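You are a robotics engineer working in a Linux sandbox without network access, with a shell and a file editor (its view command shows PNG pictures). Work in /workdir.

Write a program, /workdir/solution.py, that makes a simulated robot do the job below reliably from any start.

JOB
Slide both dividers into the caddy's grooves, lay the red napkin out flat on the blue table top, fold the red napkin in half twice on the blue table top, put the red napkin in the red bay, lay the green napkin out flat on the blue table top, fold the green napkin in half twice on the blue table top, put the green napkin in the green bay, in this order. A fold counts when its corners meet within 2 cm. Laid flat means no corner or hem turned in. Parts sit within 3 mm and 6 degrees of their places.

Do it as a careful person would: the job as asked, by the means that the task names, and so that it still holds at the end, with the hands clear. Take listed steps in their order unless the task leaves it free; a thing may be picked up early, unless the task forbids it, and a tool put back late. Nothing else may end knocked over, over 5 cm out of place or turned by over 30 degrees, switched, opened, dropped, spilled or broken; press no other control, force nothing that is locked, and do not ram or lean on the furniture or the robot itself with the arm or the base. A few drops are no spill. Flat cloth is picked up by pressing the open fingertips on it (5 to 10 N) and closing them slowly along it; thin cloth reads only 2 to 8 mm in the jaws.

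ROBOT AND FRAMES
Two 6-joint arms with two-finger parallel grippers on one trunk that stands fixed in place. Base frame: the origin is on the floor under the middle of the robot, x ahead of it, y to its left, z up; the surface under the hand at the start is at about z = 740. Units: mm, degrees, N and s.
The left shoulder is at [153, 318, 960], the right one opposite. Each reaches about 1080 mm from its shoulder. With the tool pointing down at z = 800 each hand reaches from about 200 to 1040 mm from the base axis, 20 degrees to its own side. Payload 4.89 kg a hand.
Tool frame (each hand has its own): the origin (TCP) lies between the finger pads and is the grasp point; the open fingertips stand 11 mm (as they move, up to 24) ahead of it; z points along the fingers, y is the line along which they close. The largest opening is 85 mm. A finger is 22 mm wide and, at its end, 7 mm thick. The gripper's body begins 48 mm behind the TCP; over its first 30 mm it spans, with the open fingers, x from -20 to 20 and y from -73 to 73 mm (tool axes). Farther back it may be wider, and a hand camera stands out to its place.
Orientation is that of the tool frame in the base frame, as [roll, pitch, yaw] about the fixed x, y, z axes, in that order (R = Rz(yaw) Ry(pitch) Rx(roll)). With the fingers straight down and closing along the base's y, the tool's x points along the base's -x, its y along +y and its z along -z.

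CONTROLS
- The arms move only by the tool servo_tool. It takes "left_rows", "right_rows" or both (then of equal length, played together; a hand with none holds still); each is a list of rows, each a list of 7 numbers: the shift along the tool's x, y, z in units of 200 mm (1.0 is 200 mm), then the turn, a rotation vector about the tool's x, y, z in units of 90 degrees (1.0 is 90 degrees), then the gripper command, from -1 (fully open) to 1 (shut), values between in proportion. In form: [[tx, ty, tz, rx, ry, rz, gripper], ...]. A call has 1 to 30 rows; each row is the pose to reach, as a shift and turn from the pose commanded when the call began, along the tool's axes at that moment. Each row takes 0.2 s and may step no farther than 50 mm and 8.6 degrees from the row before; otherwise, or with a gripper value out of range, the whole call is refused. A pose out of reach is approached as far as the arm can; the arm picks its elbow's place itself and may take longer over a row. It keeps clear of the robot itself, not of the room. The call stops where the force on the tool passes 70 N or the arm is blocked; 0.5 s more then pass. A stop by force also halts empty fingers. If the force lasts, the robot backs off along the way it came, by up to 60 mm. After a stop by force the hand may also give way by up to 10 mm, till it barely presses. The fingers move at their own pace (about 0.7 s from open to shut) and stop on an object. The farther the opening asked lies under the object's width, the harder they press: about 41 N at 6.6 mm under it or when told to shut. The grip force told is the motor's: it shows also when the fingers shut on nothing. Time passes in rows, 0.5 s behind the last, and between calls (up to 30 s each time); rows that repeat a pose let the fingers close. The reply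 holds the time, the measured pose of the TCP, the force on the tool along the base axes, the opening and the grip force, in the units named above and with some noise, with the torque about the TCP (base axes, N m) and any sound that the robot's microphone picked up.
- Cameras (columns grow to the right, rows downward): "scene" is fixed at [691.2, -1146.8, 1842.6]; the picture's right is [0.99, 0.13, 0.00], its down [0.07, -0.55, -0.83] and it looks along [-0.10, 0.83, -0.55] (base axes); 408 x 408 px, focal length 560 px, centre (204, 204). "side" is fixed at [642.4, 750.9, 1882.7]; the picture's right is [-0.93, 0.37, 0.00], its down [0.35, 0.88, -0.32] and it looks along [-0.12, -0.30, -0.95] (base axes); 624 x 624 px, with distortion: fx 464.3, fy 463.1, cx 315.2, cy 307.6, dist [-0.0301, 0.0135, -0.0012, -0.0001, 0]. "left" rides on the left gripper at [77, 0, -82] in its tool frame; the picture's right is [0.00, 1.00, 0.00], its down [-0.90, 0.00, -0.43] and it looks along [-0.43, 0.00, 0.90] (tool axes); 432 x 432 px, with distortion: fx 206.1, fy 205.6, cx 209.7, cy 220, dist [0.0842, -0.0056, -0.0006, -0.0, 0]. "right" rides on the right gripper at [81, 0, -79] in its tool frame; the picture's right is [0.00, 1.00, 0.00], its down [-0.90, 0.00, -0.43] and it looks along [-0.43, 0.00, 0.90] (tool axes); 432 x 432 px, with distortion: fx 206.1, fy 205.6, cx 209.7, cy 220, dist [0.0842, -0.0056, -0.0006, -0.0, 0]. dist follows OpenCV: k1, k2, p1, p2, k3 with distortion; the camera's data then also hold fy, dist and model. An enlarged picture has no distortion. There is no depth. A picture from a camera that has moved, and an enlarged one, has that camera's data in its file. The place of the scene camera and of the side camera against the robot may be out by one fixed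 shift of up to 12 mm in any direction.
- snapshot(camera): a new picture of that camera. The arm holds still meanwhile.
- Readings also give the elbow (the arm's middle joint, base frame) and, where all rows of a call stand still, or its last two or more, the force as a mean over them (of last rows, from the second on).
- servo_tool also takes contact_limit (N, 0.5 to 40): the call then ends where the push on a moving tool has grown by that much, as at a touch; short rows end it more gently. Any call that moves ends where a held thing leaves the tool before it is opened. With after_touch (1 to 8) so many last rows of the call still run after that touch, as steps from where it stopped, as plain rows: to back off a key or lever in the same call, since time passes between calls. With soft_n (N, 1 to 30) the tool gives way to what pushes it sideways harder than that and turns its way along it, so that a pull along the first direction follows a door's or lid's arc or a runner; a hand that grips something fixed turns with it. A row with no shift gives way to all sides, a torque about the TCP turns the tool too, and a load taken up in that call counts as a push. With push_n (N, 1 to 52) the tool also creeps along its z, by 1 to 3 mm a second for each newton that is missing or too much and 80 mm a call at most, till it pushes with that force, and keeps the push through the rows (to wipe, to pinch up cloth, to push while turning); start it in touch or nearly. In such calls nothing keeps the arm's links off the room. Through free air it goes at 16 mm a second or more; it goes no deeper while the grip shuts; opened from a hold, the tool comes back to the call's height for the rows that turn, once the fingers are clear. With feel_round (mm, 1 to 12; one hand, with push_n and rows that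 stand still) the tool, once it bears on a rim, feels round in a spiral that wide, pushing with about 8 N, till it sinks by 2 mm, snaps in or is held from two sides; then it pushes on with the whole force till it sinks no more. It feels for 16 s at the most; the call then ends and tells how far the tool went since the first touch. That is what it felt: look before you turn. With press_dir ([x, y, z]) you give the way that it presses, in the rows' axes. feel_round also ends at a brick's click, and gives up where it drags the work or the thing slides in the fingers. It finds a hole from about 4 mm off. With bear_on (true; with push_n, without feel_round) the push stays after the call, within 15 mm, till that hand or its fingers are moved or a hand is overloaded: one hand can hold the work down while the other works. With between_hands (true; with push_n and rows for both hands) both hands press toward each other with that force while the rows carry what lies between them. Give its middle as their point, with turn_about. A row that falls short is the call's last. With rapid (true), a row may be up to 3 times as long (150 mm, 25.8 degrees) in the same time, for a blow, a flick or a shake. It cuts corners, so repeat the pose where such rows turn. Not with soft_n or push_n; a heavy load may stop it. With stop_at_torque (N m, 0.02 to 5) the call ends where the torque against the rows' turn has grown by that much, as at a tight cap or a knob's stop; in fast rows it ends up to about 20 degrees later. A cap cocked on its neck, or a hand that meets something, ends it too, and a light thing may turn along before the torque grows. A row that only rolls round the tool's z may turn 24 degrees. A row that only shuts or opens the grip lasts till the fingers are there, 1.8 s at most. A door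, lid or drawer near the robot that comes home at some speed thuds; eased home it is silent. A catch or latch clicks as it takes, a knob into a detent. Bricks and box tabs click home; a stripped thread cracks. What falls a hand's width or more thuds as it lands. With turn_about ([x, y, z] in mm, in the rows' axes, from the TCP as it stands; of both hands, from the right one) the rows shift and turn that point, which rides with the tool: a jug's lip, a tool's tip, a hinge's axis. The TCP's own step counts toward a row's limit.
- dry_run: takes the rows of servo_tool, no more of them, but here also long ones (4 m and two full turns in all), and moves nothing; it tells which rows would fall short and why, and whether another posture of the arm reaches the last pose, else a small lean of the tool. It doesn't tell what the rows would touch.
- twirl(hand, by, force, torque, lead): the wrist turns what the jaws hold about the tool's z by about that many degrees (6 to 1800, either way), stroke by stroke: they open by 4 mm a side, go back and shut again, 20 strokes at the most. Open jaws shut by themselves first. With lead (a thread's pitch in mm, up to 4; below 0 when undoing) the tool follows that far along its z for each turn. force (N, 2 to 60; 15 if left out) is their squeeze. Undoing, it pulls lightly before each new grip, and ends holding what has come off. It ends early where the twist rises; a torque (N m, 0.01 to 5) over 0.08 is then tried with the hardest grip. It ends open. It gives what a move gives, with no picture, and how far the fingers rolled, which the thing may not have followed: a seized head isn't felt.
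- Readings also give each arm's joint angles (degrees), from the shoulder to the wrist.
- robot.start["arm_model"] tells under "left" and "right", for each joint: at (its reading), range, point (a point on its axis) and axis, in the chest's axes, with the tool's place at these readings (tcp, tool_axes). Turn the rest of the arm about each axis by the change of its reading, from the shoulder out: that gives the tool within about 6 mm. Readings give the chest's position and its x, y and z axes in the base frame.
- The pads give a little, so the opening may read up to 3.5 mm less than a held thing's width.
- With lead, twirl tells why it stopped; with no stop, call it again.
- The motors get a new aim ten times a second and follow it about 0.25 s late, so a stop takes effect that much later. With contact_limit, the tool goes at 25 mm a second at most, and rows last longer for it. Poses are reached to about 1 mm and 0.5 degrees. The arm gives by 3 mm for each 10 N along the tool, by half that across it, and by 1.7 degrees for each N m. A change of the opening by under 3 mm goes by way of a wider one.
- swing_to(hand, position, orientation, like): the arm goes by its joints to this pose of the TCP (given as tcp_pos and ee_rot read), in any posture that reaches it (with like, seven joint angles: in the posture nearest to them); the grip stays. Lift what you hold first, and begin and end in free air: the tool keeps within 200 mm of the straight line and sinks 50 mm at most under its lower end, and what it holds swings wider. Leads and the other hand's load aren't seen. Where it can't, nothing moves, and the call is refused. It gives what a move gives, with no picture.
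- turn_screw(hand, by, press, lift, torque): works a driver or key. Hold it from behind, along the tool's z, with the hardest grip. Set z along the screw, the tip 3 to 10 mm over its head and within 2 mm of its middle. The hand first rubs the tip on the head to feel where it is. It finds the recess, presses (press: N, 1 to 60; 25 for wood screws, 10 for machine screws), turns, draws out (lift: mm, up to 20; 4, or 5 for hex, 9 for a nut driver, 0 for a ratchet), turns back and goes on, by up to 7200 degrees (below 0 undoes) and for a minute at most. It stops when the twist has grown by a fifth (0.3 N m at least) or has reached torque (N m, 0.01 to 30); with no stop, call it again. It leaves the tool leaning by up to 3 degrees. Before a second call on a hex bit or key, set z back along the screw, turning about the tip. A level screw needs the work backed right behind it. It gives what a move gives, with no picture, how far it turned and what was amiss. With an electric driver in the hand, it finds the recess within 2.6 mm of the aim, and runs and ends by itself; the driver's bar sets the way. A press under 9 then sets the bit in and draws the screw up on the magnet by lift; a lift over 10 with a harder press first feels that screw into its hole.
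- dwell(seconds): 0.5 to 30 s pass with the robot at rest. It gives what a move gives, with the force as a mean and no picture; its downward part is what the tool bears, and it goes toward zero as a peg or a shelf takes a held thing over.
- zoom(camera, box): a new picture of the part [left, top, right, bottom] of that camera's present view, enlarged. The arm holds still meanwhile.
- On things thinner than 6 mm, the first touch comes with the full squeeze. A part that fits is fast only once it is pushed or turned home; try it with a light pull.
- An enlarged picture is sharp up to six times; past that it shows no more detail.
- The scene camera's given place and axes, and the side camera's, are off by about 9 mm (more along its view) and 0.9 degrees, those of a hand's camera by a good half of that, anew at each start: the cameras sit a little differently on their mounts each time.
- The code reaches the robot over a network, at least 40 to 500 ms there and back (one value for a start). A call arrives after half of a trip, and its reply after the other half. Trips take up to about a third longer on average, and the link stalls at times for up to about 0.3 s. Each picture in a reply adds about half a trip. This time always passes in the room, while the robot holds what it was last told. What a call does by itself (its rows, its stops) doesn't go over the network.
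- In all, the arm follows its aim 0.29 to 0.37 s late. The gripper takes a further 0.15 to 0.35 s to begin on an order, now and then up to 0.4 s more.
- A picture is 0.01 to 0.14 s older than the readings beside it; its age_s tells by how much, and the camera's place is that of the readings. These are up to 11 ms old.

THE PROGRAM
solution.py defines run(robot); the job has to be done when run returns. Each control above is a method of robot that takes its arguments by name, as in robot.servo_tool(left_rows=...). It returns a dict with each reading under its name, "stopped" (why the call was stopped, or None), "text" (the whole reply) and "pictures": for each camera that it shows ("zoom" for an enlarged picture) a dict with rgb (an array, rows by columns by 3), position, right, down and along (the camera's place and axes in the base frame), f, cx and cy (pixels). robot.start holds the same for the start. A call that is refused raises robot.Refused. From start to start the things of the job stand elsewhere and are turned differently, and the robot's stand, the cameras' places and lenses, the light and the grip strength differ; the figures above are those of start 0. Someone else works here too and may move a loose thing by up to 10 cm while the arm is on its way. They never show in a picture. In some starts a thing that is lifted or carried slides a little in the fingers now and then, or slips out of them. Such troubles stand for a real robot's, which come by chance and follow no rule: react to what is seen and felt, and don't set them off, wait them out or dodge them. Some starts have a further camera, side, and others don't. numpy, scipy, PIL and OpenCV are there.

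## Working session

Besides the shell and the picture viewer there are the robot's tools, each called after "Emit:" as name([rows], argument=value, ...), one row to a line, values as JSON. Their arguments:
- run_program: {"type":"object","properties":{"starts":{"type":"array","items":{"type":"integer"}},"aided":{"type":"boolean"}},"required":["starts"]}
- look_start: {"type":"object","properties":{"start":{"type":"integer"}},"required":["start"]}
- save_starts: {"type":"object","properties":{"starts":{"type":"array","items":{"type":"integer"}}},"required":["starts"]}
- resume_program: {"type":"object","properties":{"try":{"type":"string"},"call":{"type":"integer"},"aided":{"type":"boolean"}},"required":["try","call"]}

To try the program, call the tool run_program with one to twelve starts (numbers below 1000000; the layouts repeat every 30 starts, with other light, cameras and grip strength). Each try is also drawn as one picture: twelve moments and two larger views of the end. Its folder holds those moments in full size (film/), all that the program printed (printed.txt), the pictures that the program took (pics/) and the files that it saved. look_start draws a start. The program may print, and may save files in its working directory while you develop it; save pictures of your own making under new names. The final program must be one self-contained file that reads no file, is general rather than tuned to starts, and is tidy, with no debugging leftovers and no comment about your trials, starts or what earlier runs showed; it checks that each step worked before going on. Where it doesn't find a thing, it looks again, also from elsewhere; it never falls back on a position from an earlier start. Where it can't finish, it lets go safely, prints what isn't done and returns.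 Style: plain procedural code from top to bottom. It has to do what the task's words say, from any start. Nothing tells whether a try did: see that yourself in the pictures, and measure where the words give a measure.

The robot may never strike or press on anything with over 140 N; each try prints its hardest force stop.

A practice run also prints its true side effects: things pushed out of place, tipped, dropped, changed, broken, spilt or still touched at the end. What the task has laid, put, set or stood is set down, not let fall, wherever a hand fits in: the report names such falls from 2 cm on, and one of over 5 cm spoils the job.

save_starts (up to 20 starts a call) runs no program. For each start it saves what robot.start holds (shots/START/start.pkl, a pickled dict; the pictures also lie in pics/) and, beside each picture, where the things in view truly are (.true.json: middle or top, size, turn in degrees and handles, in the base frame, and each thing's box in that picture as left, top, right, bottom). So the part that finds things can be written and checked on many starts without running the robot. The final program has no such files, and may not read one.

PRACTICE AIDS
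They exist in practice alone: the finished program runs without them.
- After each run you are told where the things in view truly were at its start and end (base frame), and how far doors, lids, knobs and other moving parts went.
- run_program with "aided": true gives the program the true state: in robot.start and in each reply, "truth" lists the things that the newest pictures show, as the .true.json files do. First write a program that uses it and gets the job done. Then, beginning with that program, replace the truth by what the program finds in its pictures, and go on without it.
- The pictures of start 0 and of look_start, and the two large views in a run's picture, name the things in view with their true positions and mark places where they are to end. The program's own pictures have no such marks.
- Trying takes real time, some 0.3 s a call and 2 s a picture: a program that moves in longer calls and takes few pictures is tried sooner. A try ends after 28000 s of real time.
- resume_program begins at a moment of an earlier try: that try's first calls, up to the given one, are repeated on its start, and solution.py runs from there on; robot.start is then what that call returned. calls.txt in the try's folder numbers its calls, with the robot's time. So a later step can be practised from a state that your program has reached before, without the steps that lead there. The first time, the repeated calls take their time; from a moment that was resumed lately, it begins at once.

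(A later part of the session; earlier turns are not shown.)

```bash
cd /workdir && cat src/i_fold.py src/dev.py e.py
```

```text
# ---------------------------------------------------------------- folding and stowing

BENCH = 735  # along this line the left hand can lie low beside the table's edge


def fold_once(colour, view):
    """Pinch the flat napkin up along its middle and lay it over. Returns a view of the strip, or None."""
    left, right = midline(view)
    axis = heading(left - right)
    left, right = left - 14 * towards(axis), right + 14 * towards(axis)
    trace('fold 1 at', left, right)
    if not pinch({'left': spot(left, axis - 180), 'right': spot(right, axis)}, 36):
        return None
    gap, edge = norm(left - right), world['table'][0][0]
    if not carry(abreast(gap, ((left + right) / 2, 165, axis), ((edge - 30, LANE), 165, 90, -25, 0)), 25):
        return None
    state('hang 1')
    if not carry(abreast(gap, ((edge - 20, LANE), 30, 90, -25, 0), ((edge + 15, LANE), 18, 90, -25, 0),
                         ((edge + 185, LANE), 12, 90, -25, 0), ((edge + 205, LANE), 9, 90, -25, 0)), 18):
        return None
    go_all(HANDS, to(opening=20, by=(0, 0, 4)), to(), to(by=(8, 0, 3)), to(by=(25, 0, 2)), to(by=(5, 0, 50)), step=8)
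    park('right')
    view = look('left', colour, (480, LANE), 380)
    show('strip', view); state('strip')
    return view if view and is_box(view, 90, (NAPKIN, NAPKIN / 2), 25, 25) else None


def release(hand):
    """Open a leaning hand a little and draw it back along its fingers."""
    back = -told[hand][1][:, 2]
    go(hand, to(opening=16), to(), to(), to(by=30 * back), step=6)
    go(hand, to(by=40 * back), to(z=world['z'] + 130, lean=(0, 0)))


def turn_over(colour, view):
    """Slide the strip's end over the table's edge, take it there and lay it on the other end. Returns a view of the packet."""
    z, edge, inset = world['z'], world['table'][0][0], V.get('inset2', 58)
    middle, axis, sizes = view['box']
    goal = vec(edge - 7 - V.get('bite2', 20) + NAPKIN / 2 + 3, BENCH + inset - NAPKIN / 4)
    way = [spot(place, -90) for place in ((480, 430), goal + (10, -170), goal + (10, 0), goal)]
    if not shove(spot(middle, axis - 90), way, 84):
        return None
    view = look('left', colour, goal + (20, 0), 360)
    show('along', view); state('along')
    middle, axis, sizes = fit_box(view, 0)
    along, across = towards(axis), towards(axis + 90)
    ahead, aside = (view['outline'] - middle) @ along, (view['outline'] - middle) @ across
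    corner = middle + np.median(ahead[(ahead > 0) & (abs(aside - 50) < 15)]) * along + np.median(aside[(aside > 0) & (abs(ahead - 110) < 20)]) * across - 3 * (along + across)
    reach = (corner[0] - edge + 7) / along[0]
    point = middle + np.median(aside[(aside > 0) & (abs(ahead + 110) < 20)]) * across - 3 * across + ((corner - middle) @ along - reach) * along - inset * across
    trace('turn', corner, point, axis, sizes)
    if not clamp(point):
        return None
    end, lean = corner - (NAPKIN - reach + V.get('short2', 11)) * along - inset * across, V.get('lean2', 35)
    way = [to(point + part * (end - point), z + rise, 90 + 2 * axis * part, (slant, 0))
           for part, rise, slant in ((0.06, 45, 55), (0.2, 90, 35), (0.45, 122, 5), (0.72, 105, -20), (0.92, 58, -lean), (1, V.get('drop', 22), -lean))]
    for k, waypoint in enumerate(way):
        if not carry({'left': [waypoint]}, 15):
            return None
    release('left')
    view = look('left', colour, corner - 75 * (along + across), 260)
    show('packet', view); state('packet')
    return dict(view, corner=corner) if view and is_box(view, 0, (NAPKIN / 2, NAPKIN / 2), 50, 50) else None


def clamp(point):
    """With the hand lying low beside the table, bring one finger up under the packet's corner and shut the other on it."""
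    z, lean = world['z'], V.get('clamp lean', 60)
    along, across = vec(towards(lean - 90)), vec(towards(lean))

    def lower_tip_at(ahead, height, opening):
        x, height = vec(point[0] + ahead, z + height) + tip_rise(opening) * along + opening / 2 * across
        return to((x, point[1]), height, opening=opening)

    if go('left', to(z=z + 170, opening=80), to(point - (50, 0), z + 150, 90, (0, 0)), to(z=z + 80, lean=(lean, 0)),
          lower_tip_at(-70, -45, 80), lower_tip_at(-10, -45, 80)):
        return False
    settle('left', within=1.0)
    stopped = go('left', lower_tip_at(0, -38, 80), lower_tip_at(0, 1, 50), to(), step=6)
    state('lifted')
    tighten(['left'], stopped or go('left', *[lower_tip_at(0, 1, opening) for opening in range(42, -1, -7)], to(), to(), to()))
    state('clamped')
    trace('note', 's%s' % reading('left', 'gripper_width'))
    return holds_cloth('left', least=1.5)


def stow(colour, view):
    """Take the folded napkin by its four corners and lay it in its bay."""
    z, inward, bite = world['z'], towards(0), V.get('bite', 30)
    point, length = vec(world['table'][0][0] - 7, BENCH), NAPKIN / 2 * np.sqrt(2) - bite
    middle, axis, sizes = view['box']
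    start, corner = view['corner'] - 85 * towards(axis + 45), point - bite * inward
    way = [spot(start - (50, 0), axis + 45), spot(corner + (150, -20), 180), spot(corner + (125, 0), 180), spot(corner + (85, 0), 180)]
    if not shove(spot(start, axis + 45), way, 64):
        return False
    state('shoved'); show('edge', look('left', colour, point + 60 * inward, 260))
    if not clamp(point):
        return False
    arc = [to(point + length * (1 - np.cos(np.radians(pitch))) * inward, z + length * np.sin(np.radians(pitch)), lean=(90 - pitch) * inward)
           for pitch in (32, 48, 65)]
    if not carry({'left': [*arc, to(point + length * inward, z + length + 70, lean=(0, 0))]}, 25):
        return False
    state('hang')
    turn = wrap(world['caddy'][3], -90, 180)
    far = bay_middle(world['caddy'], colour)[:2] + 110 * towards(turn - 45)
    lean, drop = V.get('bay lean', 30), V.get('bay drop', 20)
    way = [to(far - back * length * towards(turn - 45), z + 8 + max(height * length, drop), turn + 45, lean * back * towards(turn - 45))
           for back, height in ((0, 1.35), (0, 1.35), (0, 1), (0.19, 0.9), (0.43, 0.7), (0.67, 0.45), (0.86, 0.24), (0.96, 0))]
    if not (carry({'left': [to((far[0], 330)), *way[:2]]}, 30) and carry({'left': way[2:]}, 15)):
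        return False
    state('in')
    release('left')
    show('bay', look('left', colour, bay_middle(world['caddy'], colour)[:2], 260)); state('bay')
    return True


import time, pickle, os, re
T0 = time.time()
V = {}
_play = play
class Timeout(Exception): pass
def play(paths, **options):
    if world['reply']['clock'] > V.get('cap', 1e9): raise Timeout()
    r = _play(paths, **options)
    if r and 'as was asked' not in r:
        log('   STOP', round(world['reply']['clock'], 1), r, '|', ' | '.join(l for l in world['reply']['text'].split('\n') if 'reach' in l or 'stops so far' in l)[:300])
    return r
_photo = photo
PICS = []
def photo(hand, points=None):
    p = _photo(hand, points)
    PICS.append(p); return p
def begin(robot):
    world['robot'] = robot; world['reply'] = robot.start
    if 'left_tcp_pos' not in world['reply']: world['reply'] = robot.dwell(seconds=0.5)
    for h in HANDS:
        take_stock(h)
        if aim[h][6] < 12: aim[h][6] = 0
        note_camera(h, robot.start['pictures'].get(h) or robot.snapshot(camera=h)['pictures'][h])
_log = open('log.txt', 'w')
def log(*a): print(*a, file=_log, flush=True)
np.set_printoptions(precision=1, suppress=True, linewidth=200, legacy='1.25')
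def things(name): return [t for t in world['reply'].get('truth', []) if t['name'] == name]
def nap():
    t = things(V.get('colour', 'red') + ' napkin')
    return (np.array(t[0]['own_corners']).astype(int).tolist(), t[0]['lies_open'], t[0]['top_z']) if t else None
def trace(tag, *a):
    log(round(world['reply']['clock']), f'[{round(time.time()-T0)}]', tag, *[np.round(v, 2) if isinstance(v, (float, np.ndarray)) else v for v in a])
    if tag in ('divider', 'probe'): log('      truth', [(t['centre'], t['yaw'], t.get('tilt')) for t in things('divider')])
    if tag in ('carried', 'shut'): log('      ', nap())
SHOWN = []
def show(tag, view):
    world['reply'] = world['robot'].dwell(seconds=0.5)
    SHOWN.append(tag); name = f'{len(SHOWN):02d}_{tag}'
    pickle.dump(dict(picture=PICS[-1], colour=V.get('colour'), truth=nap(), world={k: v for k, v in world.items() if k not in ('robot', 'reply', 'empty caddy')}, box=view and (view['origin'], view['places'][-1, -1]), aim=dict(aim)), open(name + '.pkl', 'wb'))
    trace('VIEW ' + name, view and round(view['area'], 2), view and [(c['tip'].round().tolist(), round(c['inward']), round(c['score'], 2)) for c in find_corners(view)]); log('      ', nap())
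def restore(path):
    d = pickle.load(open('/workdir/runs/' + path, 'rb')); world.update(d['world']); V['colour'] = d['colour']; return d
def run_number(): return int(re.findall(r'start(\d+)', os.getcwd())[-1])
def peek(tag, centre, size=110, hand='left'):
    show(tag, look(hand, V['colour'], centre, size, aim[hand][3])); print(tag, nap())
def spread_of():
    t = nap()
    if not t: return None
    c = np.array(t[0], float); d = norm(c[:, None] - c[None])
    return np.sort(d[np.triu_indices(4, 1)]).round().tolist(), t[1], t[2]
def state(tag): log('STATE', round(world['reply']['clock']), tag, *((nap()[0], spread_of()[0][-1], nap()[2]) if nap() else ()), [reading(h, 'gripper_width') for h in HANDS if aim[h][6] < 5])
SNAPS = []
def snap(tag, hands=HANDS):
    for h in hands:
        p = _photo(h, [aim[h][:3] + vec(i, j, k) for i in (-35, 35) for j in (-35, 35) for k in (-5, 45)])
        SNAPS.append(tag); cv2.imwrite(f'snap{len(SNAPS):02d}_{tag}_{h[0]}.png', p['rgb'][..., ::-1])
def dump(colour):
    put_down(); view = find_napkin(colour)
    if view and pinch({'left': spot(view['middle'], 0)}, 60):
        go('left', to(z=1090), to(bay_middle(world['caddy'], colour)[:2]), to(z=790), to(opening=30), to(), to(z=950))
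def scene(tag, cams=('scene', 'side'), size=150, at=None):
    t = nap()
    if not t and at is None: return
    c = vec(at) if at is not None else (np.array(t[0], float).mean(0) + aim['left'][:3]) / 2
    for cam in cams:
        if cam not in world.setdefault('fixed', {}):
            try: world['fixed'][cam] = camera_data(world['robot'].snapshot(camera=cam)['pictures'][cam])
            except Exception: world['fixed'][cam] = None
        p = world['fixed'][cam]
        if p is None: continue
        u = project(p, c); half = size * p['f'] / norm(c - p['position']); u = np.clip(u, half, len(p['rgb']) - half)
        shot = world['robot'].zoom(camera=cam, box=[int(v) for v in vec(u - half, u + half)])['pictures']['zoom']
        im = np.ascontiguousarray(shot['rgb'][..., ::-1])
        for i, q in enumerate(t[0] if t else ()): cv2.putText(im, str(i), tuple(int(k) for k in project(camera_data(shot), vec(q)) + (4, 4)), 0, 0.5, (255, 255, 0), 1)
        SNAPS.append(tag); cv2.imwrite(f'snap{len(SNAPS):02d}_{tag}_{cam}.png', im)
T3 = ((770,330,260),(770,330,228),(725,330,197),(500,335,150),(450,340,100),(400,345,20),(385,345,6))
T1 = ((770,330,260),(770,330,228),(660,332,192),(655,335,120),(600,340,70),(560,345,20),(545,345,6))
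def run(robot):
    begin(robot); n = run_number(); V['cap'] = 950; V['tries'] = 1; V['lays'] = 3
    ok = find_bearings(); trace('bearings', ok, world['caddy'], world['table'].tolist())
    try:
        home = []
        for c in SIDE:
            ok = fit_divider(c, home); trace('fitted', c, ok); home += [c] * ok
        for k, colour in enumerate(SIDE):
            V['colour'] = colour
            V['tri'] = T1 if (n + k) % 3 == 2 else T3; V['T'] = 1 if V['tri'] is T1 else 3
            V['draw'] = (70, 110)[n % 2] if k else (0, 60)[n // 3 % 2]
            V['smooth'] = (50, 58)[(n + k) % 2]; V['lowest'] = ((12, 7, 3), (8, 4, 2))[n // 6 % 2]
            log('VARIANT', V)
            view = lay_flat(colour)
            view = view and fold_once(colour, view)
            view = view and turn_over(colour, view)
            if not (view and stow(colour, view)) and not k: dump(colour)
    except Timeout: print('cap')
```

```bash
cd /workdir && cat src/c_caddy.py src/d_table.py src/e_divider.py
```

```text
# ---------------------------------------------------------------- the caddy

SIDE = {'red': -1, 'green': 1}
FELT = vec(34.4, 217.7, 95.6)  # from the caddy's middle to a felt's near edge, far edge and side edges
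WALL = 39                # height of the walls over the felt
GROOVE = 22.5            # from the caddy's middle to that of a groove


def felt_colour(rgb, colour):
    """About 1 on felt of this colour, about 0 on wood and on the table."""
    red, green, blue = np.moveaxis(cv2.GaussianBlur(rgb.astype(np.float32), (0, 0), 0.7) + 3, -1, 0)
    tint = (green * green - red * blue) / (green * green + red * blue)
    return (tint - np.median(tint[abs(tint) < 0.2])) * SIDE[colour] * 2


def felt_border(picture, colour, near):
    """Pixels on the border of the felt that lies about the point near."""
    strength = cv2.resize(felt_colour(picture['rgb'], colour), None, fx=3, fy=3, interpolation=cv2.INTER_CUBIC)
    within = np.zeros(strength.shape, np.uint8)
    cv2.fillPoly(within, [cv2.convexHull((project(picture, square(near[:2], 320, near[2])) * 3).astype(np.int32))], 1)
    level = 0.45
    for _ in range(2):
        mask = largest(cv2.morphologyEx((strength > level) * within, cv2.MORPH_OPEN, np.ones((9, 9))))
        if mask.sum() < 5000:
            return np.zeros((0, 2))
        level = np.median(strength[mask]) * 0.5
    border = (outline(mask)[::6] + 0.5) / 3 - 0.5
    return border[((border > 3) & (border < len(picture['rgb']) - 4)).all(1)]


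def beyond_edges(points, colour, caddy):
    """How far points lie beyond each of the four edges of a felt; caddy is x, y, z, heading."""
    along, points = towards(caddy[3]) * SIDE[colour], points - caddy[:2]
    ahead, aside = points @ along, cross(along, points)
    return np.stack([FELT[0] - ahead, ahead - FELT[1], aside - FELT[2], -aside - FELT[2]], -1)


def fit_felts(borders, caddy, free):
    """Fit the caddy to felt borders (picture, colour, pixels), and with free the camera's error too."""
    def beyond(values):
        return [beyond_edges(on_plane(corrected(picture, values[4:]), pixels, values[2]), colour, values)
                for picture, colour, pixels in borders]

    def misfit(changed):
        values[moving] = changed
        return np.vstack(beyond(values))[np.flatnonzero(clear), edge[clear]]

    values = vec(caddy, np.zeros(6))
    moving = [0, 1, 3]
    for scale in (20, 8, 3, 1, 0.4):
        edge = np.vstack(beyond(values)).argmax(1)
        eyes = [np.tile(beyond_edges(picture['position'][:2], colour, values), (len(pixels), 1))
                for picture, colour, pixels in borders]
        clear = (edge == 0) | (np.vstack(eyes)[np.arange(len(edge)), edge] < 0)
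        fit = optimize.least_squares(misfit, values[moving], loss='cauchy', f_scale=scale, max_nfev=20)
        values[moving] = fit.x
        if free:
            moving = [0, 1, 3, *range(4, 10)]
    return values, np.median(abs(fit.fun))


def bay_middle(caddy, colour):
    return vec(caddy[:2] + towards(caddy[3]) * SIDE[colour] * FELT[:2].mean(), caddy[2])


def caddy_shape(caddy, z, margin=0):
    """The corners of the caddy's outside at height z."""
    along, across = towards(caddy[3]) * (FELT[1] + 13 + margin), towards(caddy[3] + 90) * (FELT[2] + 13 + margin)
    return [vec(caddy[:2] + i * along + j * across, z) for i in (-1, 1) for j in (-1, 1)]


def beyond_caddy(points):
    """How far points lie outside the caddy."""
    along, points = towards(world['caddy'][3]), points - world['caddy'][:2]
    return np.maximum(abs(points @ along) - FELT[1], abs(cross(along, points)) - FELT[2]) - 13


def felt_borders(picture, caddy):
    return [(picture, colour, felt_border(picture, colour, bay_middle(caddy, colour))) for colour in SIDE]


def spot_caddy(view):
    """The caddy's rough place from its two felts, or None."""
    middles = []
    for colour in SIDE:
        mask = (felt_colour(view['rgb'], colour) > 0.5) & view['seen']
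        mask = largest(ndimage.binary_opening(mask, iterations=int(20 / view['step'])))
        if mask.sum() * view['step'] ** 2 < 8000:
            return None
        middles.append(view['places'][mask].mean(0))
    return vec((middles[0] + middles[1]) / 2, world['z'] + 6, heading(middles[1] - middles[0]))


def calibrate(hand):
    """Measure how the hand's camera sits on its mount, from views of the caddy with the hand turned and leaned."""
    caddy, side = world['caddy'], -1 if hand == 'left' else 1
    borders = []
    for yaw, lean, shift in ((0, (15, 0), 90), (-90, (0, 0), 60), (0, (0, 0), -100), (90, (0, 15), -120), (90, (0, 0), 110)):
        lean = vec(lean) * (1, side)
        middle = caddy[:2] + shift * towards(wrap(caddy[3], -90, 180)) + 50 * towards(yaw * side)
        place = vec(middle, caddy[2]) + leaning(lean).apply([0, 0, 270])
        go(hand, to(place[:2], place[2], yaw * side, lean, 85))
        borders += felt_borders(photo(hand, square(caddy[:2], 380, caddy[2])), caddy)
    if sum(len(pixels) > 50 for _, _, pixels in borders) < 7:
        return False
    values, misfit = fit_felts(borders, caddy, free=True)
    if misfit > 0.5 or norm(values[4:7]) > 35:
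        return False
    world['caddy'] = values[:4]
    world['error', hand] = world['error', hand] + values[4:]
    return True


def measure_caddy(hand):
    """The caddy's place as seen from where the hand is, or None if it is not made out."""
    caddy = world['caddy']
    borders = felt_borders(photo(hand, square(caddy[:2], 330, caddy[2])), caddy)
    if min(len(pixels) for _, _, pixels in borders) < 50:
        return None
    values, misfit = fit_felts(borders, caddy, free=False)
    return values[:4] if misfit < 0.8 else None


def caddy_shift(caddy):
    return norm(caddy[:2] - world['caddy'][:2]) + 2 * abs(caddy[3] - world['caddy'][3])


def check_caddy():
    """Measure the caddy with the left camera right above its middle. Returns whether it was made out."""
    for height in (190, 240, 300, 190):
        caddy = world['caddy']
        go('left', to(z=max(aim['left'][2], caddy[2] + 150)),
           to(caddy[:2], caddy[2] + height, wrap(caddy[3] - 90, -160, 180), (0, 0), 85))
        caddy = measure_caddy('left')
        if caddy is not None:
            shift, world['caddy'] = caddy_shift(caddy), caddy
            if shift < 8:
                return True
    return False


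def caddy_pixels(picture, margin):
    """Where the caddy shows in a picture."""
    mask = np.zeros(picture['rgb'].shape[:2], np.uint8)
    corners = [caddy_shape(world['caddy'], world['z'] + z, margin) for z in (0, 6 + WALL)]
    cv2.fillPoly(mask, [cv2.convexHull(project(picture, np.vstack(corners)).astype(np.int32))], 1)
    return mask


# ---------------------------------------------------------------- the table

AREA = vec(250, -250), vec(1000, 950)  # what is searched in front of the robot


def warmth(view):
    """About 0 on the blue table, 0.2 on white cloth and 0.4 on wood, whatever the camera's colour cast."""
    red, green, blue = np.moveaxis(cv2.GaussianBlur(view['rgb'], (0, 0), 0.6) + 3, -1, 0)
    warm = (red - blue) / (red + blue) + 0.15 * np.clip((red - 240) / 15, 0, 1)
    lit = view['seen'] & (green > 0.4 * np.median(green[view['seen']])) & (green < 1.35 * blue)
    bluest = np.percentile(warm[lit], 10)
    return warm - np.median(warm[lit & (warm < bluest + 0.08)])


def on_table(places, margin=0):
    return ((places > world['table'][0] + margin) & (places < world['table'][1] - margin)).all(-1)


def park(hand):
    side = 1 if hand == 'left' else -1
    go(hand, to(z=max(aim[hand][2], world['z'] + 130), lean=(0, 0)))
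    go(hand, to((440, 130 + 480 * side), world['z'] + 320, 0, (0, 0)))


def survey(attempt=0):
    """A top view of the whole table with the left camera. Notes its edges and the caddy, and returns it, or None."""
    if aim['right'][1] > -300:
        park('right')
    place = vec(520, 350) + [(0, 0), (-30, -110), (-30, 110)][attempt % 3]
    go('left', to(z=max(aim['left'][2], world['z'] + 260)), to(place, world['z'] + 480, 0, (0, 0), 85))
    picture = photo('left')
    view = top_view(picture, *AREA, world['z'], 3.0)
    view['picture'] = picture
    view['bare'] = largest(ndimage.binary_opening((warmth(view) < 0.09) & view['seen'], iterations=2))
    if view['bare'].sum() * view['step'] ** 2 < 100000:
        return None
    world['table'] = np.percentile(view['places'][view['bare']], [0.1, 99.9], axis=0)
    caddy = spot_caddy(view)
    if 'caddy' not in world and caddy is not None:
        world['caddy'] = caddy
    return view


def find_bearings():
    """Measure the table, the caddy and both hand cameras."""
    world['z'] = 740.0
    for attempt in range(3):
        world.pop('caddy', None)
        if survey(attempt) is not None and 'caddy' in world and calibrate('left'):
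            park('left')
            done = calibrate('right')
            park('right')
            if done and check_caddy():
                world['empty caddy'] = caddy_view()
                return True
    return False


# ---------------------------------------------------------------- the dividers

LENGTH, THICK, TALL = 198, 10, 52
GRIP_DEPTH = 26  # of the fingertips under a divider's top


def wood_view(picture, low, high, step, lying=False):
    """A top view at the height of a divider's upper face, with how much each place looks like wood on the table."""
    view = top_view(picture, low, high, world['z'] + (THICK if lying else TALL), step)
    usable = view['seen'] & (cv2.remap(caddy_pixels(picture, 2), view['pixels'], None, cv2.INTER_NEAREST) == 0)
    usable &= on_table(on_plane(picture, view['pixels'], world['z']), 6)
    wood = np.clip((warmth(view) - 0.05) / 0.27, 0, 1) * usable
    return dict(view, wood=wood.astype(np.float32), usable=usable * 1.0, width=TALL if lying else THICK)


def spot_dividers(view, least=0.7):
    """Rough places of the dividers on the table, as x, y, heading."""
    half = int(LENGTH / 2 / view['step']) + 6
    offsets = np.dstack(np.mgrid[-half:half + 1, -half:half + 1]) * view['step']
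    headings = np.arange(-180, 0, 2.0)
    scores = []
    for angle in headings:
        beside = abs(offsets @ towards(angle)) < LENGTH / 2
        aside = abs(offsets @ towards(angle + 90)) - view['width'] / 2
        core, flanks = beside & (aside < -1.5), beside & (aside > 17) & (aside < 25)
        kernel = core / core.sum() - 0.4 * flanks / flanks.sum()
        scores.append(cv2.filter2D(view['wood'], -1, kernel.astype(np.float32), borderType=cv2.BORDER_CONSTANT))
    best, turn = np.max(scores, 0), np.argmax(scores, 0)
    bars = []
    while best.max() > least and len(bars) < 3:
        index = np.unravel_index(np.argmax(best), best.shape)
        bars.append(vec(view['places'][index], wrap(headings[turn[index]], -160, 180)))
        offset = view['places'] - bars[-1][:2]
        best[(abs(cross(towards(bars[-1][2]), offset)) < 25) & (norm(offset) < 120)] = 0
    return bars


def bar_score(view, bar, rim):
    """How well the outline of a divider's upper face at x, y, heading parts wood from table."""
    along, across = towards(bar[2]) * LENGTH / 2, towards(bar[2] + 90) * view['width'] / 2
    steps, score = np.linspace(-1, 1, 41)[:, None], 0
    for out, run in ((along, across * 0.6), (-along, across * 0.6), (across, along * 0.96), (-across, along * 0.96)):
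        edge, depths = bar[:2] + out + steps * run, np.linspace(0.2, 1, 4)[:, None, None] * rim * unit(out)
        contrast = sample(view, view['wood'], edge - depths * min(1, 8 / rim)) - sample(view, view['wood'], edge + depths)
        score += (contrast * sample(view, view['usable'], edge + unit(out) * (rim + 2))).mean()
    return score / 4


def aim_at_divider(bar):
    """Hover over a divider and measure it until the hand is right above it. Returns its place and whether it lies."""
    for _ in range(5):
        go('left', to(bar[:2], world['z'] + 220, bar[2], (0, 0), 85))
        picture = photo('left', square(bar[:2], 250, world['z'] + TALL))
        for lying, least in ((True, 0.8), (False, 0.7)):
            bars = spot_dividers(wood_view(picture, bar[:2] - 150, bar[:2] + 150, 2.0, lying), least)
            bars = [other for other in bars if norm(other[:2] - bar[:2]) < (35 if lying else 130)]
            if bars:
                break
        else:
            return None, False
        found = min(bars, key=lambda other: norm(other[:2] - bar[:2]))
        found[2] = wrap(found[2], bar[2] - 90, 180)
        view = wood_view(picture, found[:2] - 125, found[:2] + 125, 0.5, lying)
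        for rim in (12, 5, 2.5):
            simplex = found + np.vstack([np.zeros(3), np.diag([1, 1, 0.4])]) * rim / 2
            found = optimize.minimize(lambda guess: -bar_score(view, guess, rim), found, method='Nelder-Mead',
                                      options=dict(initial_simplex=simplex, xatol=0.03, fatol=1e-4)).x
        if norm(found[:2] - bar[:2]) < 3 and abs(found[2] - bar[2]) < 2:
            return found, lying
        bar = vec(found[:2], wrap(found[2], -160, 180))
    return None, False


def holds(hand, width):
    return abs(reading(hand, 'gripper_width') - width) < 4


def grasp_divider(bar):
    """Grip the standing divider at its middle and lift it. Returns its middle along the hand's heading, or None."""
    top = world['z'] + TALL
    go('left', to(bar[:2], top + 12, bar[2], opening=32))
    if not go('left', to(z=top - GRIP_DEPTH), step=5, contact_limit=8):
        settle('left', within=0.7)
        go('left', to(opening=0), to(), to())
        offset = (bar[:2] - measured_pose('left')[0][:2]) @ towards(bar[2])
        if holds('left', THICK) and not go('left', to(z=top + TALL + 14 - GRIP_DEPTH), step=25):
            return offset
    let_go('left')
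    return None


def let_go(hand):
    """Open a hand round a divider and rise clear."""
    go(hand, to(opening=32), to(), to(), to(z=max(aim[hand][2], world['z'] + 150)))


def set_divider_down(hand, place, yaw):
    """Stand the held divider on the table."""
    go(hand, to(z=max(aim[hand][2], world['z'] + 2 * TALL + 14 - GRIP_DEPTH)), step=15)
    go(hand, to(place, yaw=yaw, lean=(0, 0)), to(z=world['z'] + TALL - GRIP_DEPTH + 25), step=30)
    if holds(hand, THICK):
        go(hand, to(z=world['z'] + TALL - GRIP_DEPTH - 12), step=4, contact_limit=12)
    let_go(hand)


def stand_up(bar, place):
    """Take a divider that lies on its side, pass it to the right hand and stand it at a place on the table."""
    go('left', to(bar[:2] - 45 * towards(bar[2]), world['z'] + 25, bar[2], opening=75))
    settle('left', within=0.7)
    if not go('left', to(z=world['z'] + 1.5 - tip_rise(TALL)), step=5, contact_limit=8):
        go('left', to(opening=0), to(), to())
    if holds('left', TALL):
        go('left', to(z=world['z'] + 90), to((430, 280), world['z'] + 130, 0, (0, -45)), step=25)
    if holds('left', TALL):
        slant = np.sqrt(0.5)
        grip = aim['left'][:3] + (75, 7 * slant, 7 * slant)
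        ready = grip + 70 * vec(0, -slant, slant)
        go('right', to(ready[:2] - (0, 120), ready[2] + 100, 180, (0, 45), 40), to(ready[:2], ready[2]))
        if holds('left', TALL) and not go('right', to(grip[:2], grip[2]), step=5, contact_limit=8):
            go('right', to(opening=0), to(), to())
        if holds('right', THICK):
            go('left', to(opening=80), to(), to(), to(by=(0, 70, 70)), to(by=(0, 150, 60), lean=(0, 0)))
            set_divider_down('right', place - (0, 30), 90)
        else:
            go('right', to(opening=40), to(), to(ready[:2], ready[2]))
        park('right')
    if holds('left', TALL):
        go('left', to(bar[:2] - 45 * towards(bar[2]), world['z'] + 90, bar[2], (0, 0)), to(z=world['z'] + 25), step=25)
        go('left', to(z=world['z'] - 5), step=4, contact_limit=6)
    go('left', to(opening=80), to(), to(), to(z=max(aim['left'][2], world['z'] + 150)))


def groove(colour):
    """The middle of the groove beside a bay and the hand's heading along it."""
    caddy = world['caddy']
    return vec(caddy[:2] + towards(caddy[3]) * SIDE[colour] * GROOVE, wrap(caddy[3] - 90, -160, 180))


def slide_in(colour, offset):
    """Lower the held divider into a groove, feeling for it. Returns whether it went in."""
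    seated = world['caddy'][2] + TALL - GRIP_DEPTH
    place = groove(colour)
    middle = place[:2] - offset * towards(place[2])
    if go('left', to(middle, seated + TALL + 14, place[2]), step=30):
        return False
    caddy = measure_caddy('left')
    trace('held check', caddy)
    if caddy is not None and caddy_shift(caddy) > 12:
        return False
    go('left', to(z=seated + WALL + 6), step=25)
    settle('left')
    free = vec(reading('left', 'ft_torque')[:2])
    stopped = go('left', to(z=seated + WALL - 7), step=3, contact_limit=4)
    twist = norm(vec(reading('left', 'ft_torque')[:2]) - free)
    trace('probe', bool(stopped), twist, reading('left', 'force'), aim['left'][2] - seated)
    if not holds('left', THICK):
        return False
    if stopped or twist > 0.12:
        spiral = [to(middle + 1.3 * turn * towards(360 * turn)) for turn in np.linspace(0.25, 2, 15)]
        go('left', to(by=(0, 0, -1.5)), *spiral, to(middle))
    go('left', to(z=seated - 6), step=5, contact_limit=6)
    trace('down', aim['left'][2] - seated, reading('left', 'force'), reading('left', 'ft_torque'))
    return holds('left', THICK) and aim['left'][2] < seated + 11


def divider_sits(colour):
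    """Press on the divider's top with the shut fingers; it must stand at the height of one that is home."""
    place, top = groove(colour), world['caddy'][2] + TALL
    home = False
    for shift in (0, 70, -70, 0):
        go('left', to(z=max(aim['left'][2], top + 45)), to(place[:2] + shift * towards(place[2]), top + 45, place[2], opening=0))
        go('left', to(z=top + (35 if shift else 20)))
        touched = go('left', to(z=top - 6), step=4, contact_limit=14 if shift else 8)
        trace('sits', colour, shift, bool(touched), aim['left'][2] - top)
        home = bool(touched) and not shift and abs(aim['left'][2] - top) < 2.5
        if home or not (touched or shift):
            break
    go('left', to(z=top + 120))
    return home


def caddy_view(picture=None):
    """A top view of the caddy and its surroundings at the height of its walls, with how bright the wood in it is."""
    caddy = world['caddy']
    if picture is None:
        go('left', to(z=max(aim['left'][2], caddy[2] + 150)), to(caddy[:2] + (0, 30), caddy[2] + 290, -90, (0, 0), 85))
        picture = photo('left')
    view = top_view(picture, caddy[:2] - (300, 170), caddy[:2] + 300, caddy[2] + WALL, 2.0)
    view['seen'] &= (view['pixels'][..., 1] < picture.get('fingers', 1e9) - 8) & on_table(view['places'], -20)
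    wooden = (warmth(view) > 0.15) & (abs(felt_colour(view['rgb'], 'red')) < 0.25)
    view['wood'] = view['rgb'][..., 1] / np.median(view['rgb'][..., 1][view['seen']]) * wooden * view['seen']
    return view


def off_caddy(bar):
    """How far a divider is from the caddy."""
    return beyond_caddy(bar[:2] + np.outer(np.linspace(-0.5, 0.5, 21), LENGTH * towards(bar[2]))).min()


def stray_divider(home, picture=None):
    """A divider that rests in or on the caddy but is not home. Returns its place and whether it lies."""
    view, empty = caddy_view(picture), world['empty caddy']
    before = ndimage.maximum_filter(empty['wood'] * (beyond_caddy(view['places']) < 10), 3)
    new = (view['wood'] > 1.1 * before) & empty['seen']
    for colour in home:
        offset = view['places'] - groove(colour)[:2]
        new &= (abs(cross(towards(groove(colour)[2]), offset)) > 10) | (norm(offset) > 105)
    wood = ndimage.binary_opening(new, np.ones((2, 2))).astype(np.float32)
    world['dbg'] = wood
    for lying in (True, False):
        for bar in spot_dividers(dict(view, wood=wood, width=TALL if lying else THICK), 0.55):
            if off_caddy(bar) < 20:
                return bar, lying
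    return None, False


def free_spot(view):
    """Where a divider can be stood on the table, across the robot's front."""
    room = ndimage.distance_transform_edt(view['bare']) * view['step']
    return max((vec(x, y) for x in range(410, 580, 20) for y in (300, 325, 350)),
               key=lambda place: sample(view, room, place + np.outer(np.linspace(-100, 100, 9), (0, 1))).min())


def clear_stray(bar, lying, place):
    """Feel for a stray divider's top, lift it off the caddy and set it down at a place on the table."""
    width, depth, floor = (TALL, 11, world['z'] + 1.5) if lying else (THICK, GRIP_DEPTH, world['z'] + 8)
    for shift in (0, -65, 65):
        point = bar[:2] + shift * towards(bar[2])
        go('left', to(z=max(aim['left'][2], world['z'] + 130)), to(point, world['z'] + 115, bar[2], (0, 0), 0))
        go('left', to(z=floor), step=4, contact_limit=3)
        top = aim['left'][2]
        trace('tap', top)
        if top < world['z'] + (THICK - 3 if lying else TALL - 3):
            continue
        go('left', to(z=world['z'] + 115), to(opening=width + 22), to(), to(z=top + 15))
        go('left', to(z=max(top - depth, floor) - tip_rise(width)), step=4, contact_limit=6)
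        go('left', to(opening=0), to(), to())
        trace('stray', bar, lying, top, aim['left'][2], reading('left', 'gripper_width'))
        if holds('left', width) and not go('left', to(z=world['z'] + 115), step=6, contact_limit=12):
            go('left', to(place + (0, shift), yaw=-90), to(z=world['z'] + 75), step=30)
            if holds('left', width):
                go('left', to(z=world['z'] - tip_rise(width)), step=4, contact_limit=10)
            go('left', to(opening=width + 22), to(), to(), to(z=world['z'] + 150))
            return
        go('left', to(opening=width + 22), to(), to())
    go('left', to(z=world['z'] + 130))


def fit_divider(colour, home):
    """Take a divider from the table and slide it into the groove beside a bay."""
    for attempt in range(12):
        view = survey(attempt) if check_caddy() else None
        trace('caddy', world['caddy'])
        if not view:
            continue
        bars = [bar for bar in spot_dividers(wood_view(view['picture'], *AREA, 3.0)) if off_caddy(bar) > 0]
        bar, lying = stray_divider(home) if len(bars) + len(home) < 2 else (None, False)
        if bar is not None:
            clear_stray(bar, lying, free_spot(view))
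            continue
        if not bars:
            continue
        bar, lying = aim_at_divider(min(bars, key=lambda other: other[0]))
        trace('divider', bar, lying)
        if lying:
            stand_up(bar, free_spot(view))
            continue
        offset = None if bar is None else grasp_divider(bar)
        if offset is None:
            continue
        if not slide_in(colour, offset) and holds('left', THICK):
            set_divider_down('left', bar[:2], bar[2])
            continue
        go('left', to(opening=24), to(), to())
        if off_caddy(vec(aim['left'][:2], aim['left'][3])) < -60 and divider_sits(colour):
            return True
    return False
```

```bash
cd /workdir; cat brief.py st.py seq.py /tmp/g.py; python3 brief.py 058 | cut -c1-420
```

```text
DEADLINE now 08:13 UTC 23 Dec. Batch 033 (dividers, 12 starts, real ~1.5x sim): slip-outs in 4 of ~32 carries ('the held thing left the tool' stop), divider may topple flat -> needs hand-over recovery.
Divider pivots in jaws (<6 N at one end) -> 12 deg trap. Held/seated divider hides felt inner edges -> measure caddy with empty hand above the middle. Table touch with shut fingers gave one 70 N spike -> dropped (table z=740 always).
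Arm static error up to 1-3 mm after a move (no ringing), settle needs a loop. Overexposed cameras exist (start 3 left).
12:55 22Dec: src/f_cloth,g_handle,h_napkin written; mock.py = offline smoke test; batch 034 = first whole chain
import sys,re,glob,numpy as np
starts=sys.argv[2:] or sorted((int(d.split('start')[1]) for d in glob.glob(f'/workdir/runs/{sys.argv[1]}_start*')))
for s in starts:
    on=False; out=[]
    L=open(f'/workdir/runs/{sys.argv[1]}_start{s}/log.txt').read().split('\n')
    for i,l in enumerate(L):
        if l.startswith('VARIANT'): on=True; out.append(f'\n#{s}'+re.findall(r"'colour': '(\w)",l)[0]); continue
        if not on: continue
        m=re.match(r'(\d+) \[\d+\] (.*)',l)
        if 'STOP' in l: out.append('STOP:'+('slip' if 'left the tool' in l else 'force' if 'force on' in l else 'reach '+''.join((re.findall(r'(\w+) hand out.*?\(row \d+: ([^(;]*)',l)+[('?',)])[0])[:30] if 'reach' in l else l[:60]))
        st=re.match(r'STATE \d+ (strip|packet|bay) (\[\[.*\]\]) ([\d.]+)',l)
        if st:
            c=np.array(eval(st[2])); d=np.sort(np.linalg.norm(c[:,None]-c,axis=2)[np.triu_indices(4,1)])
            out.append('<%d,%d>'%(d[0],d[1]) if st[1]=='strip' else '<<%d>>'%d[-1])
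        if not m: continue
        t=m[2]
        if t.startswith('VIEW'):
            n=t.split()[1]
            if 'corner' not in n: out.append(('\n     ' if 'heap' in n and not out[-1].startswith('\n') else '')+n[:7]+(f'@{m[1]}' if 'heap' in n or 'strip' in n else '')+':'+t.split()[2].lstrip('0'))
        elif t.startswith('corner'): out.append('c%s'%(round(float(re.findall(r"'short': ([\d.]+)",t)[0])) if 'short' in t else 'None'))
        elif t.startswith('uncurl'): out.append('U'+t.split()[1])
        elif t.startswith('rubbed'): out.append('R')
        elif t.startswith('note'): out.append(t[5:])
        elif t.startswith('shut'):
            w=[x.split(', ')[2] for x in re.findall(r'\((.*?)\)',t)]
            if float(w[0])<15: out.append('p'+'/'.join(w))
        elif t.startswith('put down'): out.append('PUT')
    print(' '.join(out)[1:])
import sys,re,glob,numpy as np
starts=sys.argv[2:] or sorted((int(d.split('start')[1]) for d in glob.glob(f'/workdir/runs/{sys.argv[1]}_start*')))
for s in starts:
    for l in open(f'/workdir/runs/{sys.argv[1]}_start{s}/log.txt'):
        if l.startswith('VARIANT'): v=eval(l[8:]); head=f"#{s}{v['colour'][0]} "+str({k:v[k] for k in v if k not in('cap','tries','colour','tri','grab')})
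        m=re.match(r'STATE (\d+) (.*?) (\[\[.*\]\]) ([\d.]+) ([\d.]+) (.*)',l)
        if m:
            if head: print(head); head=None
            c=np.array(eval(m[3])); c[:,2]-=741
            print('  %-8s'%m[2], ' '.join('%3d,%3d,%-3d'%tuple(p) for p in c), m[4] if float(m[4])<200 else '', m[6])
"""seq.py cols half px run:start:names ... : chosen VIEW moments"""
import sys; A=sys.argv[:]; sys.argv=['x']; __name__='m'; exec(open('/workdir/views.py').read())
ims=[]
for a in A[4:]:
    run,s,names=a.split(':')
    for n in names.split(','): ims+=[draw(f,int(A[2]),int(A[3])) for f in sorted(glob.glob(f'/workdir/runs/{run}_start{s}/*{n}*.pkl'))]
save('a.png',tile(ims,int(A[1])))
import sys; A=sys.argv[:]; sys.argv=['x']; __name__='m'; exec(open('/workdir/views.py').read())
run,colour=A[1],A[2]; ims=[]
for s in A[6:]:
    row=[]
    for t in A[3].split(','):
        fs=[f for f in sorted(glob.glob(f'/workdir/runs/{run}_start{s}/*_{t}.pkl')) if pickle.load(open(f,'rb'))['colour']==colour]
        row.append(draw(fs[0],230,int(A[5])) if fs else np.zeros((int(A[5]),int(A[5]),3),np.uint8))
    ims+=row
save('a.png',tile(ims,int(A[4])))
#60r 01_heap@149:.33 g62/22 p2.0 02_kite:.25 L346 [ 66. 131.] p7.9 03_tria:.48 p2.3 04_laid:1.02 r39 c0 c3 p0.0/1.9 p1.6 07_laid:.98 r66 c3 c3 p2.0/1.6 10_laid:1.04 r0 c1 c2 c11 14_side:.27 h2.0 I c9 16_side:.26 h2.5 U2.5^12 c27 c1 p1.6/2.1
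#61r 01_heap@179:.33 g62/22 p2.1 02_kite:.34 L349 [179. 117.] p1.2 03_tria:.61 p1.8 04_laid:1.04 r0 c2 c11 07_side:.25 h10.0 S c27 09_side:.31 h0.5 I c19 11_side:.31 h1.5 U1.7^12 c16 13_side:.34 h2.8 U1.5^7 c12 p1.6/1.7 15_laid:1.03 r0 c2 c1 c0 c11 20_side:.25 h1.0 I c4 22_flat:1.03 r0
#62r 01_heap@145:.33 g62/22 p1.9 02_kite:.31 L341 [ 83. 149.] p1.5 03_tria:.4 PUT PUT p5.6 
#62g 04_heap@253:.26 05_draw:.32 g62/22 p3.9 06_kite:.28 L348 [60. 96.] p0.0 p1.9 07_tria:.51 p2.0
#63r 01_heap@158:.33 02_draw:.39 g62/22 p0.0 p2.0 03_kite:.23 L319 [ 82. 109.] p2.1 04_tria:.56 p1.8 05_laid:1.02 r33 c3 c1 p0.0/1.5 p2.0 08_laid:.75 r553 c16 10_side:.26 h6.5 S c18 12_side:.29 h6.8 S c13 14_side:.33 h5.5 S c11 16_side:.37 h5.2 S c8 c2
#64r 01_heap@145:.33 02_draw:.39 g62/22 p0.6 p1.8 03_kite:.24 L328 [ 82. 135.] p1.7 04_tria:.57 p1.7 05_laid:1.0 r32 c1 c1 p1.7/1.9 08_laid:1.03 r5 c3 c5 c1 c2 13_flat:1.03 r6 p2.0/1.9 14_stri@380:.53 <4,9> STOP:slip 15_alon:.47 s1.9 16_pack:.27 <<22>>
#65r 01_heap@191:.33 02_draw:.39 g62/22 p0.0 p2.0 03_kite:.19 L289 [0. 0.] g40/40 p0.1 p1.9 04_kite:.18 L291 [78. 99.] g62/22 p1.8 05_kite:.29 L338 [137.  45.] p1.6
#66r 01_heap@159:.33 g62/22 p2.2 02_kite:.28 L346 [ 78. 140.] p1.4 03_tria:.58 p1.6 04_laid:1.02 r24 c1 c2 c4 c3 09_flat:1.02 r22 p1.8/2.0 10_stri@322:.53 <4,12> STOP:slip 11_alon:.48 s2.3 12_pack:.27 <<12>> STOP:slip 13_edge:.24 s3.9 14_bay:None <<17>> 
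#66g
#67r 01_heap@195:.33 g62/22 p1.9 02_kite:.29 L337 [114. 134.] p3.5 03_tria:.57 p2.1 04_laid:1.02 r4 c1 c2 c10 08_side:.27 h2.8 I c9 10_side:.27 h3.2 U2.2^8 c9 c3 p0.2/1.9 p1.6 13_laid:1.03 r7 c8 15_side:.27 h3.2 I c3 c4 c1 c3 20_flat:1.02 r7
#68r 01_heap@136:.33 g62/22 p2.0 02_kite:.34 L346 [ 87. 151.] p1.6 03_tria:.45 p1.8 04_laid:1.03 r1 c2 c23 07_side:.24 h1.0 I c13 09_side:.25 h3.2 U1.6^8 c4 c0 c1 13_flat:1.05 r0 p2.3/1.9 14_stri@341:.54 <2,7> STOP:slip 15_alon:.49 s2.0 16_pack:.27 <<6>> STOP:slip 17_edge:.25 s3.9
#69r 01_heap@138:.33 02_draw:.35 g62/22 p5.4 03_kite:.27 L320 [102. 105.] p1.7 04_tria:.54 p1.6 05_laid:1.01 r29 c5 c22 08_side:.24 h1.2 I c10 10_side:.25 h5.2 S c22 12_side:.3 h0.5 U1.7^8 c5 c8 15_side:.19 h0.5 I c5 c2 18_flat:1.03 r0 p2.1/2.1 19_stri@412:.53 <5,8> STOP:slip 20_alon:.48 s1.9
#70r 01_heap@154:.33 02_draw:.39 g62/22 p1.2 03_kite:.28 L336 [108. 116.] p1.5 04_tria:.53 p1.5 05_laid:1.0 r32 c3 c35 08_side:.24 h1.2 I c4 p1.7/2.0 STOP:force 10_laid:.96 r103 c6 c1 p1.9/1.2 13_laid:1.0 r20 c4 c3 c9 17_side:.26 h2.2 I c9 19_side:.25 h1.8 U1.6^8 c11 c5 p1.8/1.8
#71r 01_heap@148:.33 02_draw:.34 g62/22 p2.1 03_kite:.29 L347 [ 90. 113.] p1.7 04_tria:.41 PUT PUT p6.7 
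#71g 05_heap@279:.26 06_draw:.32 g62/22 p0.7 p1.9 07_kite:.17 L301 [57. 84.] g62/22 p1.4 08_kite:.25 L350 [72. 81.] p1.9
```

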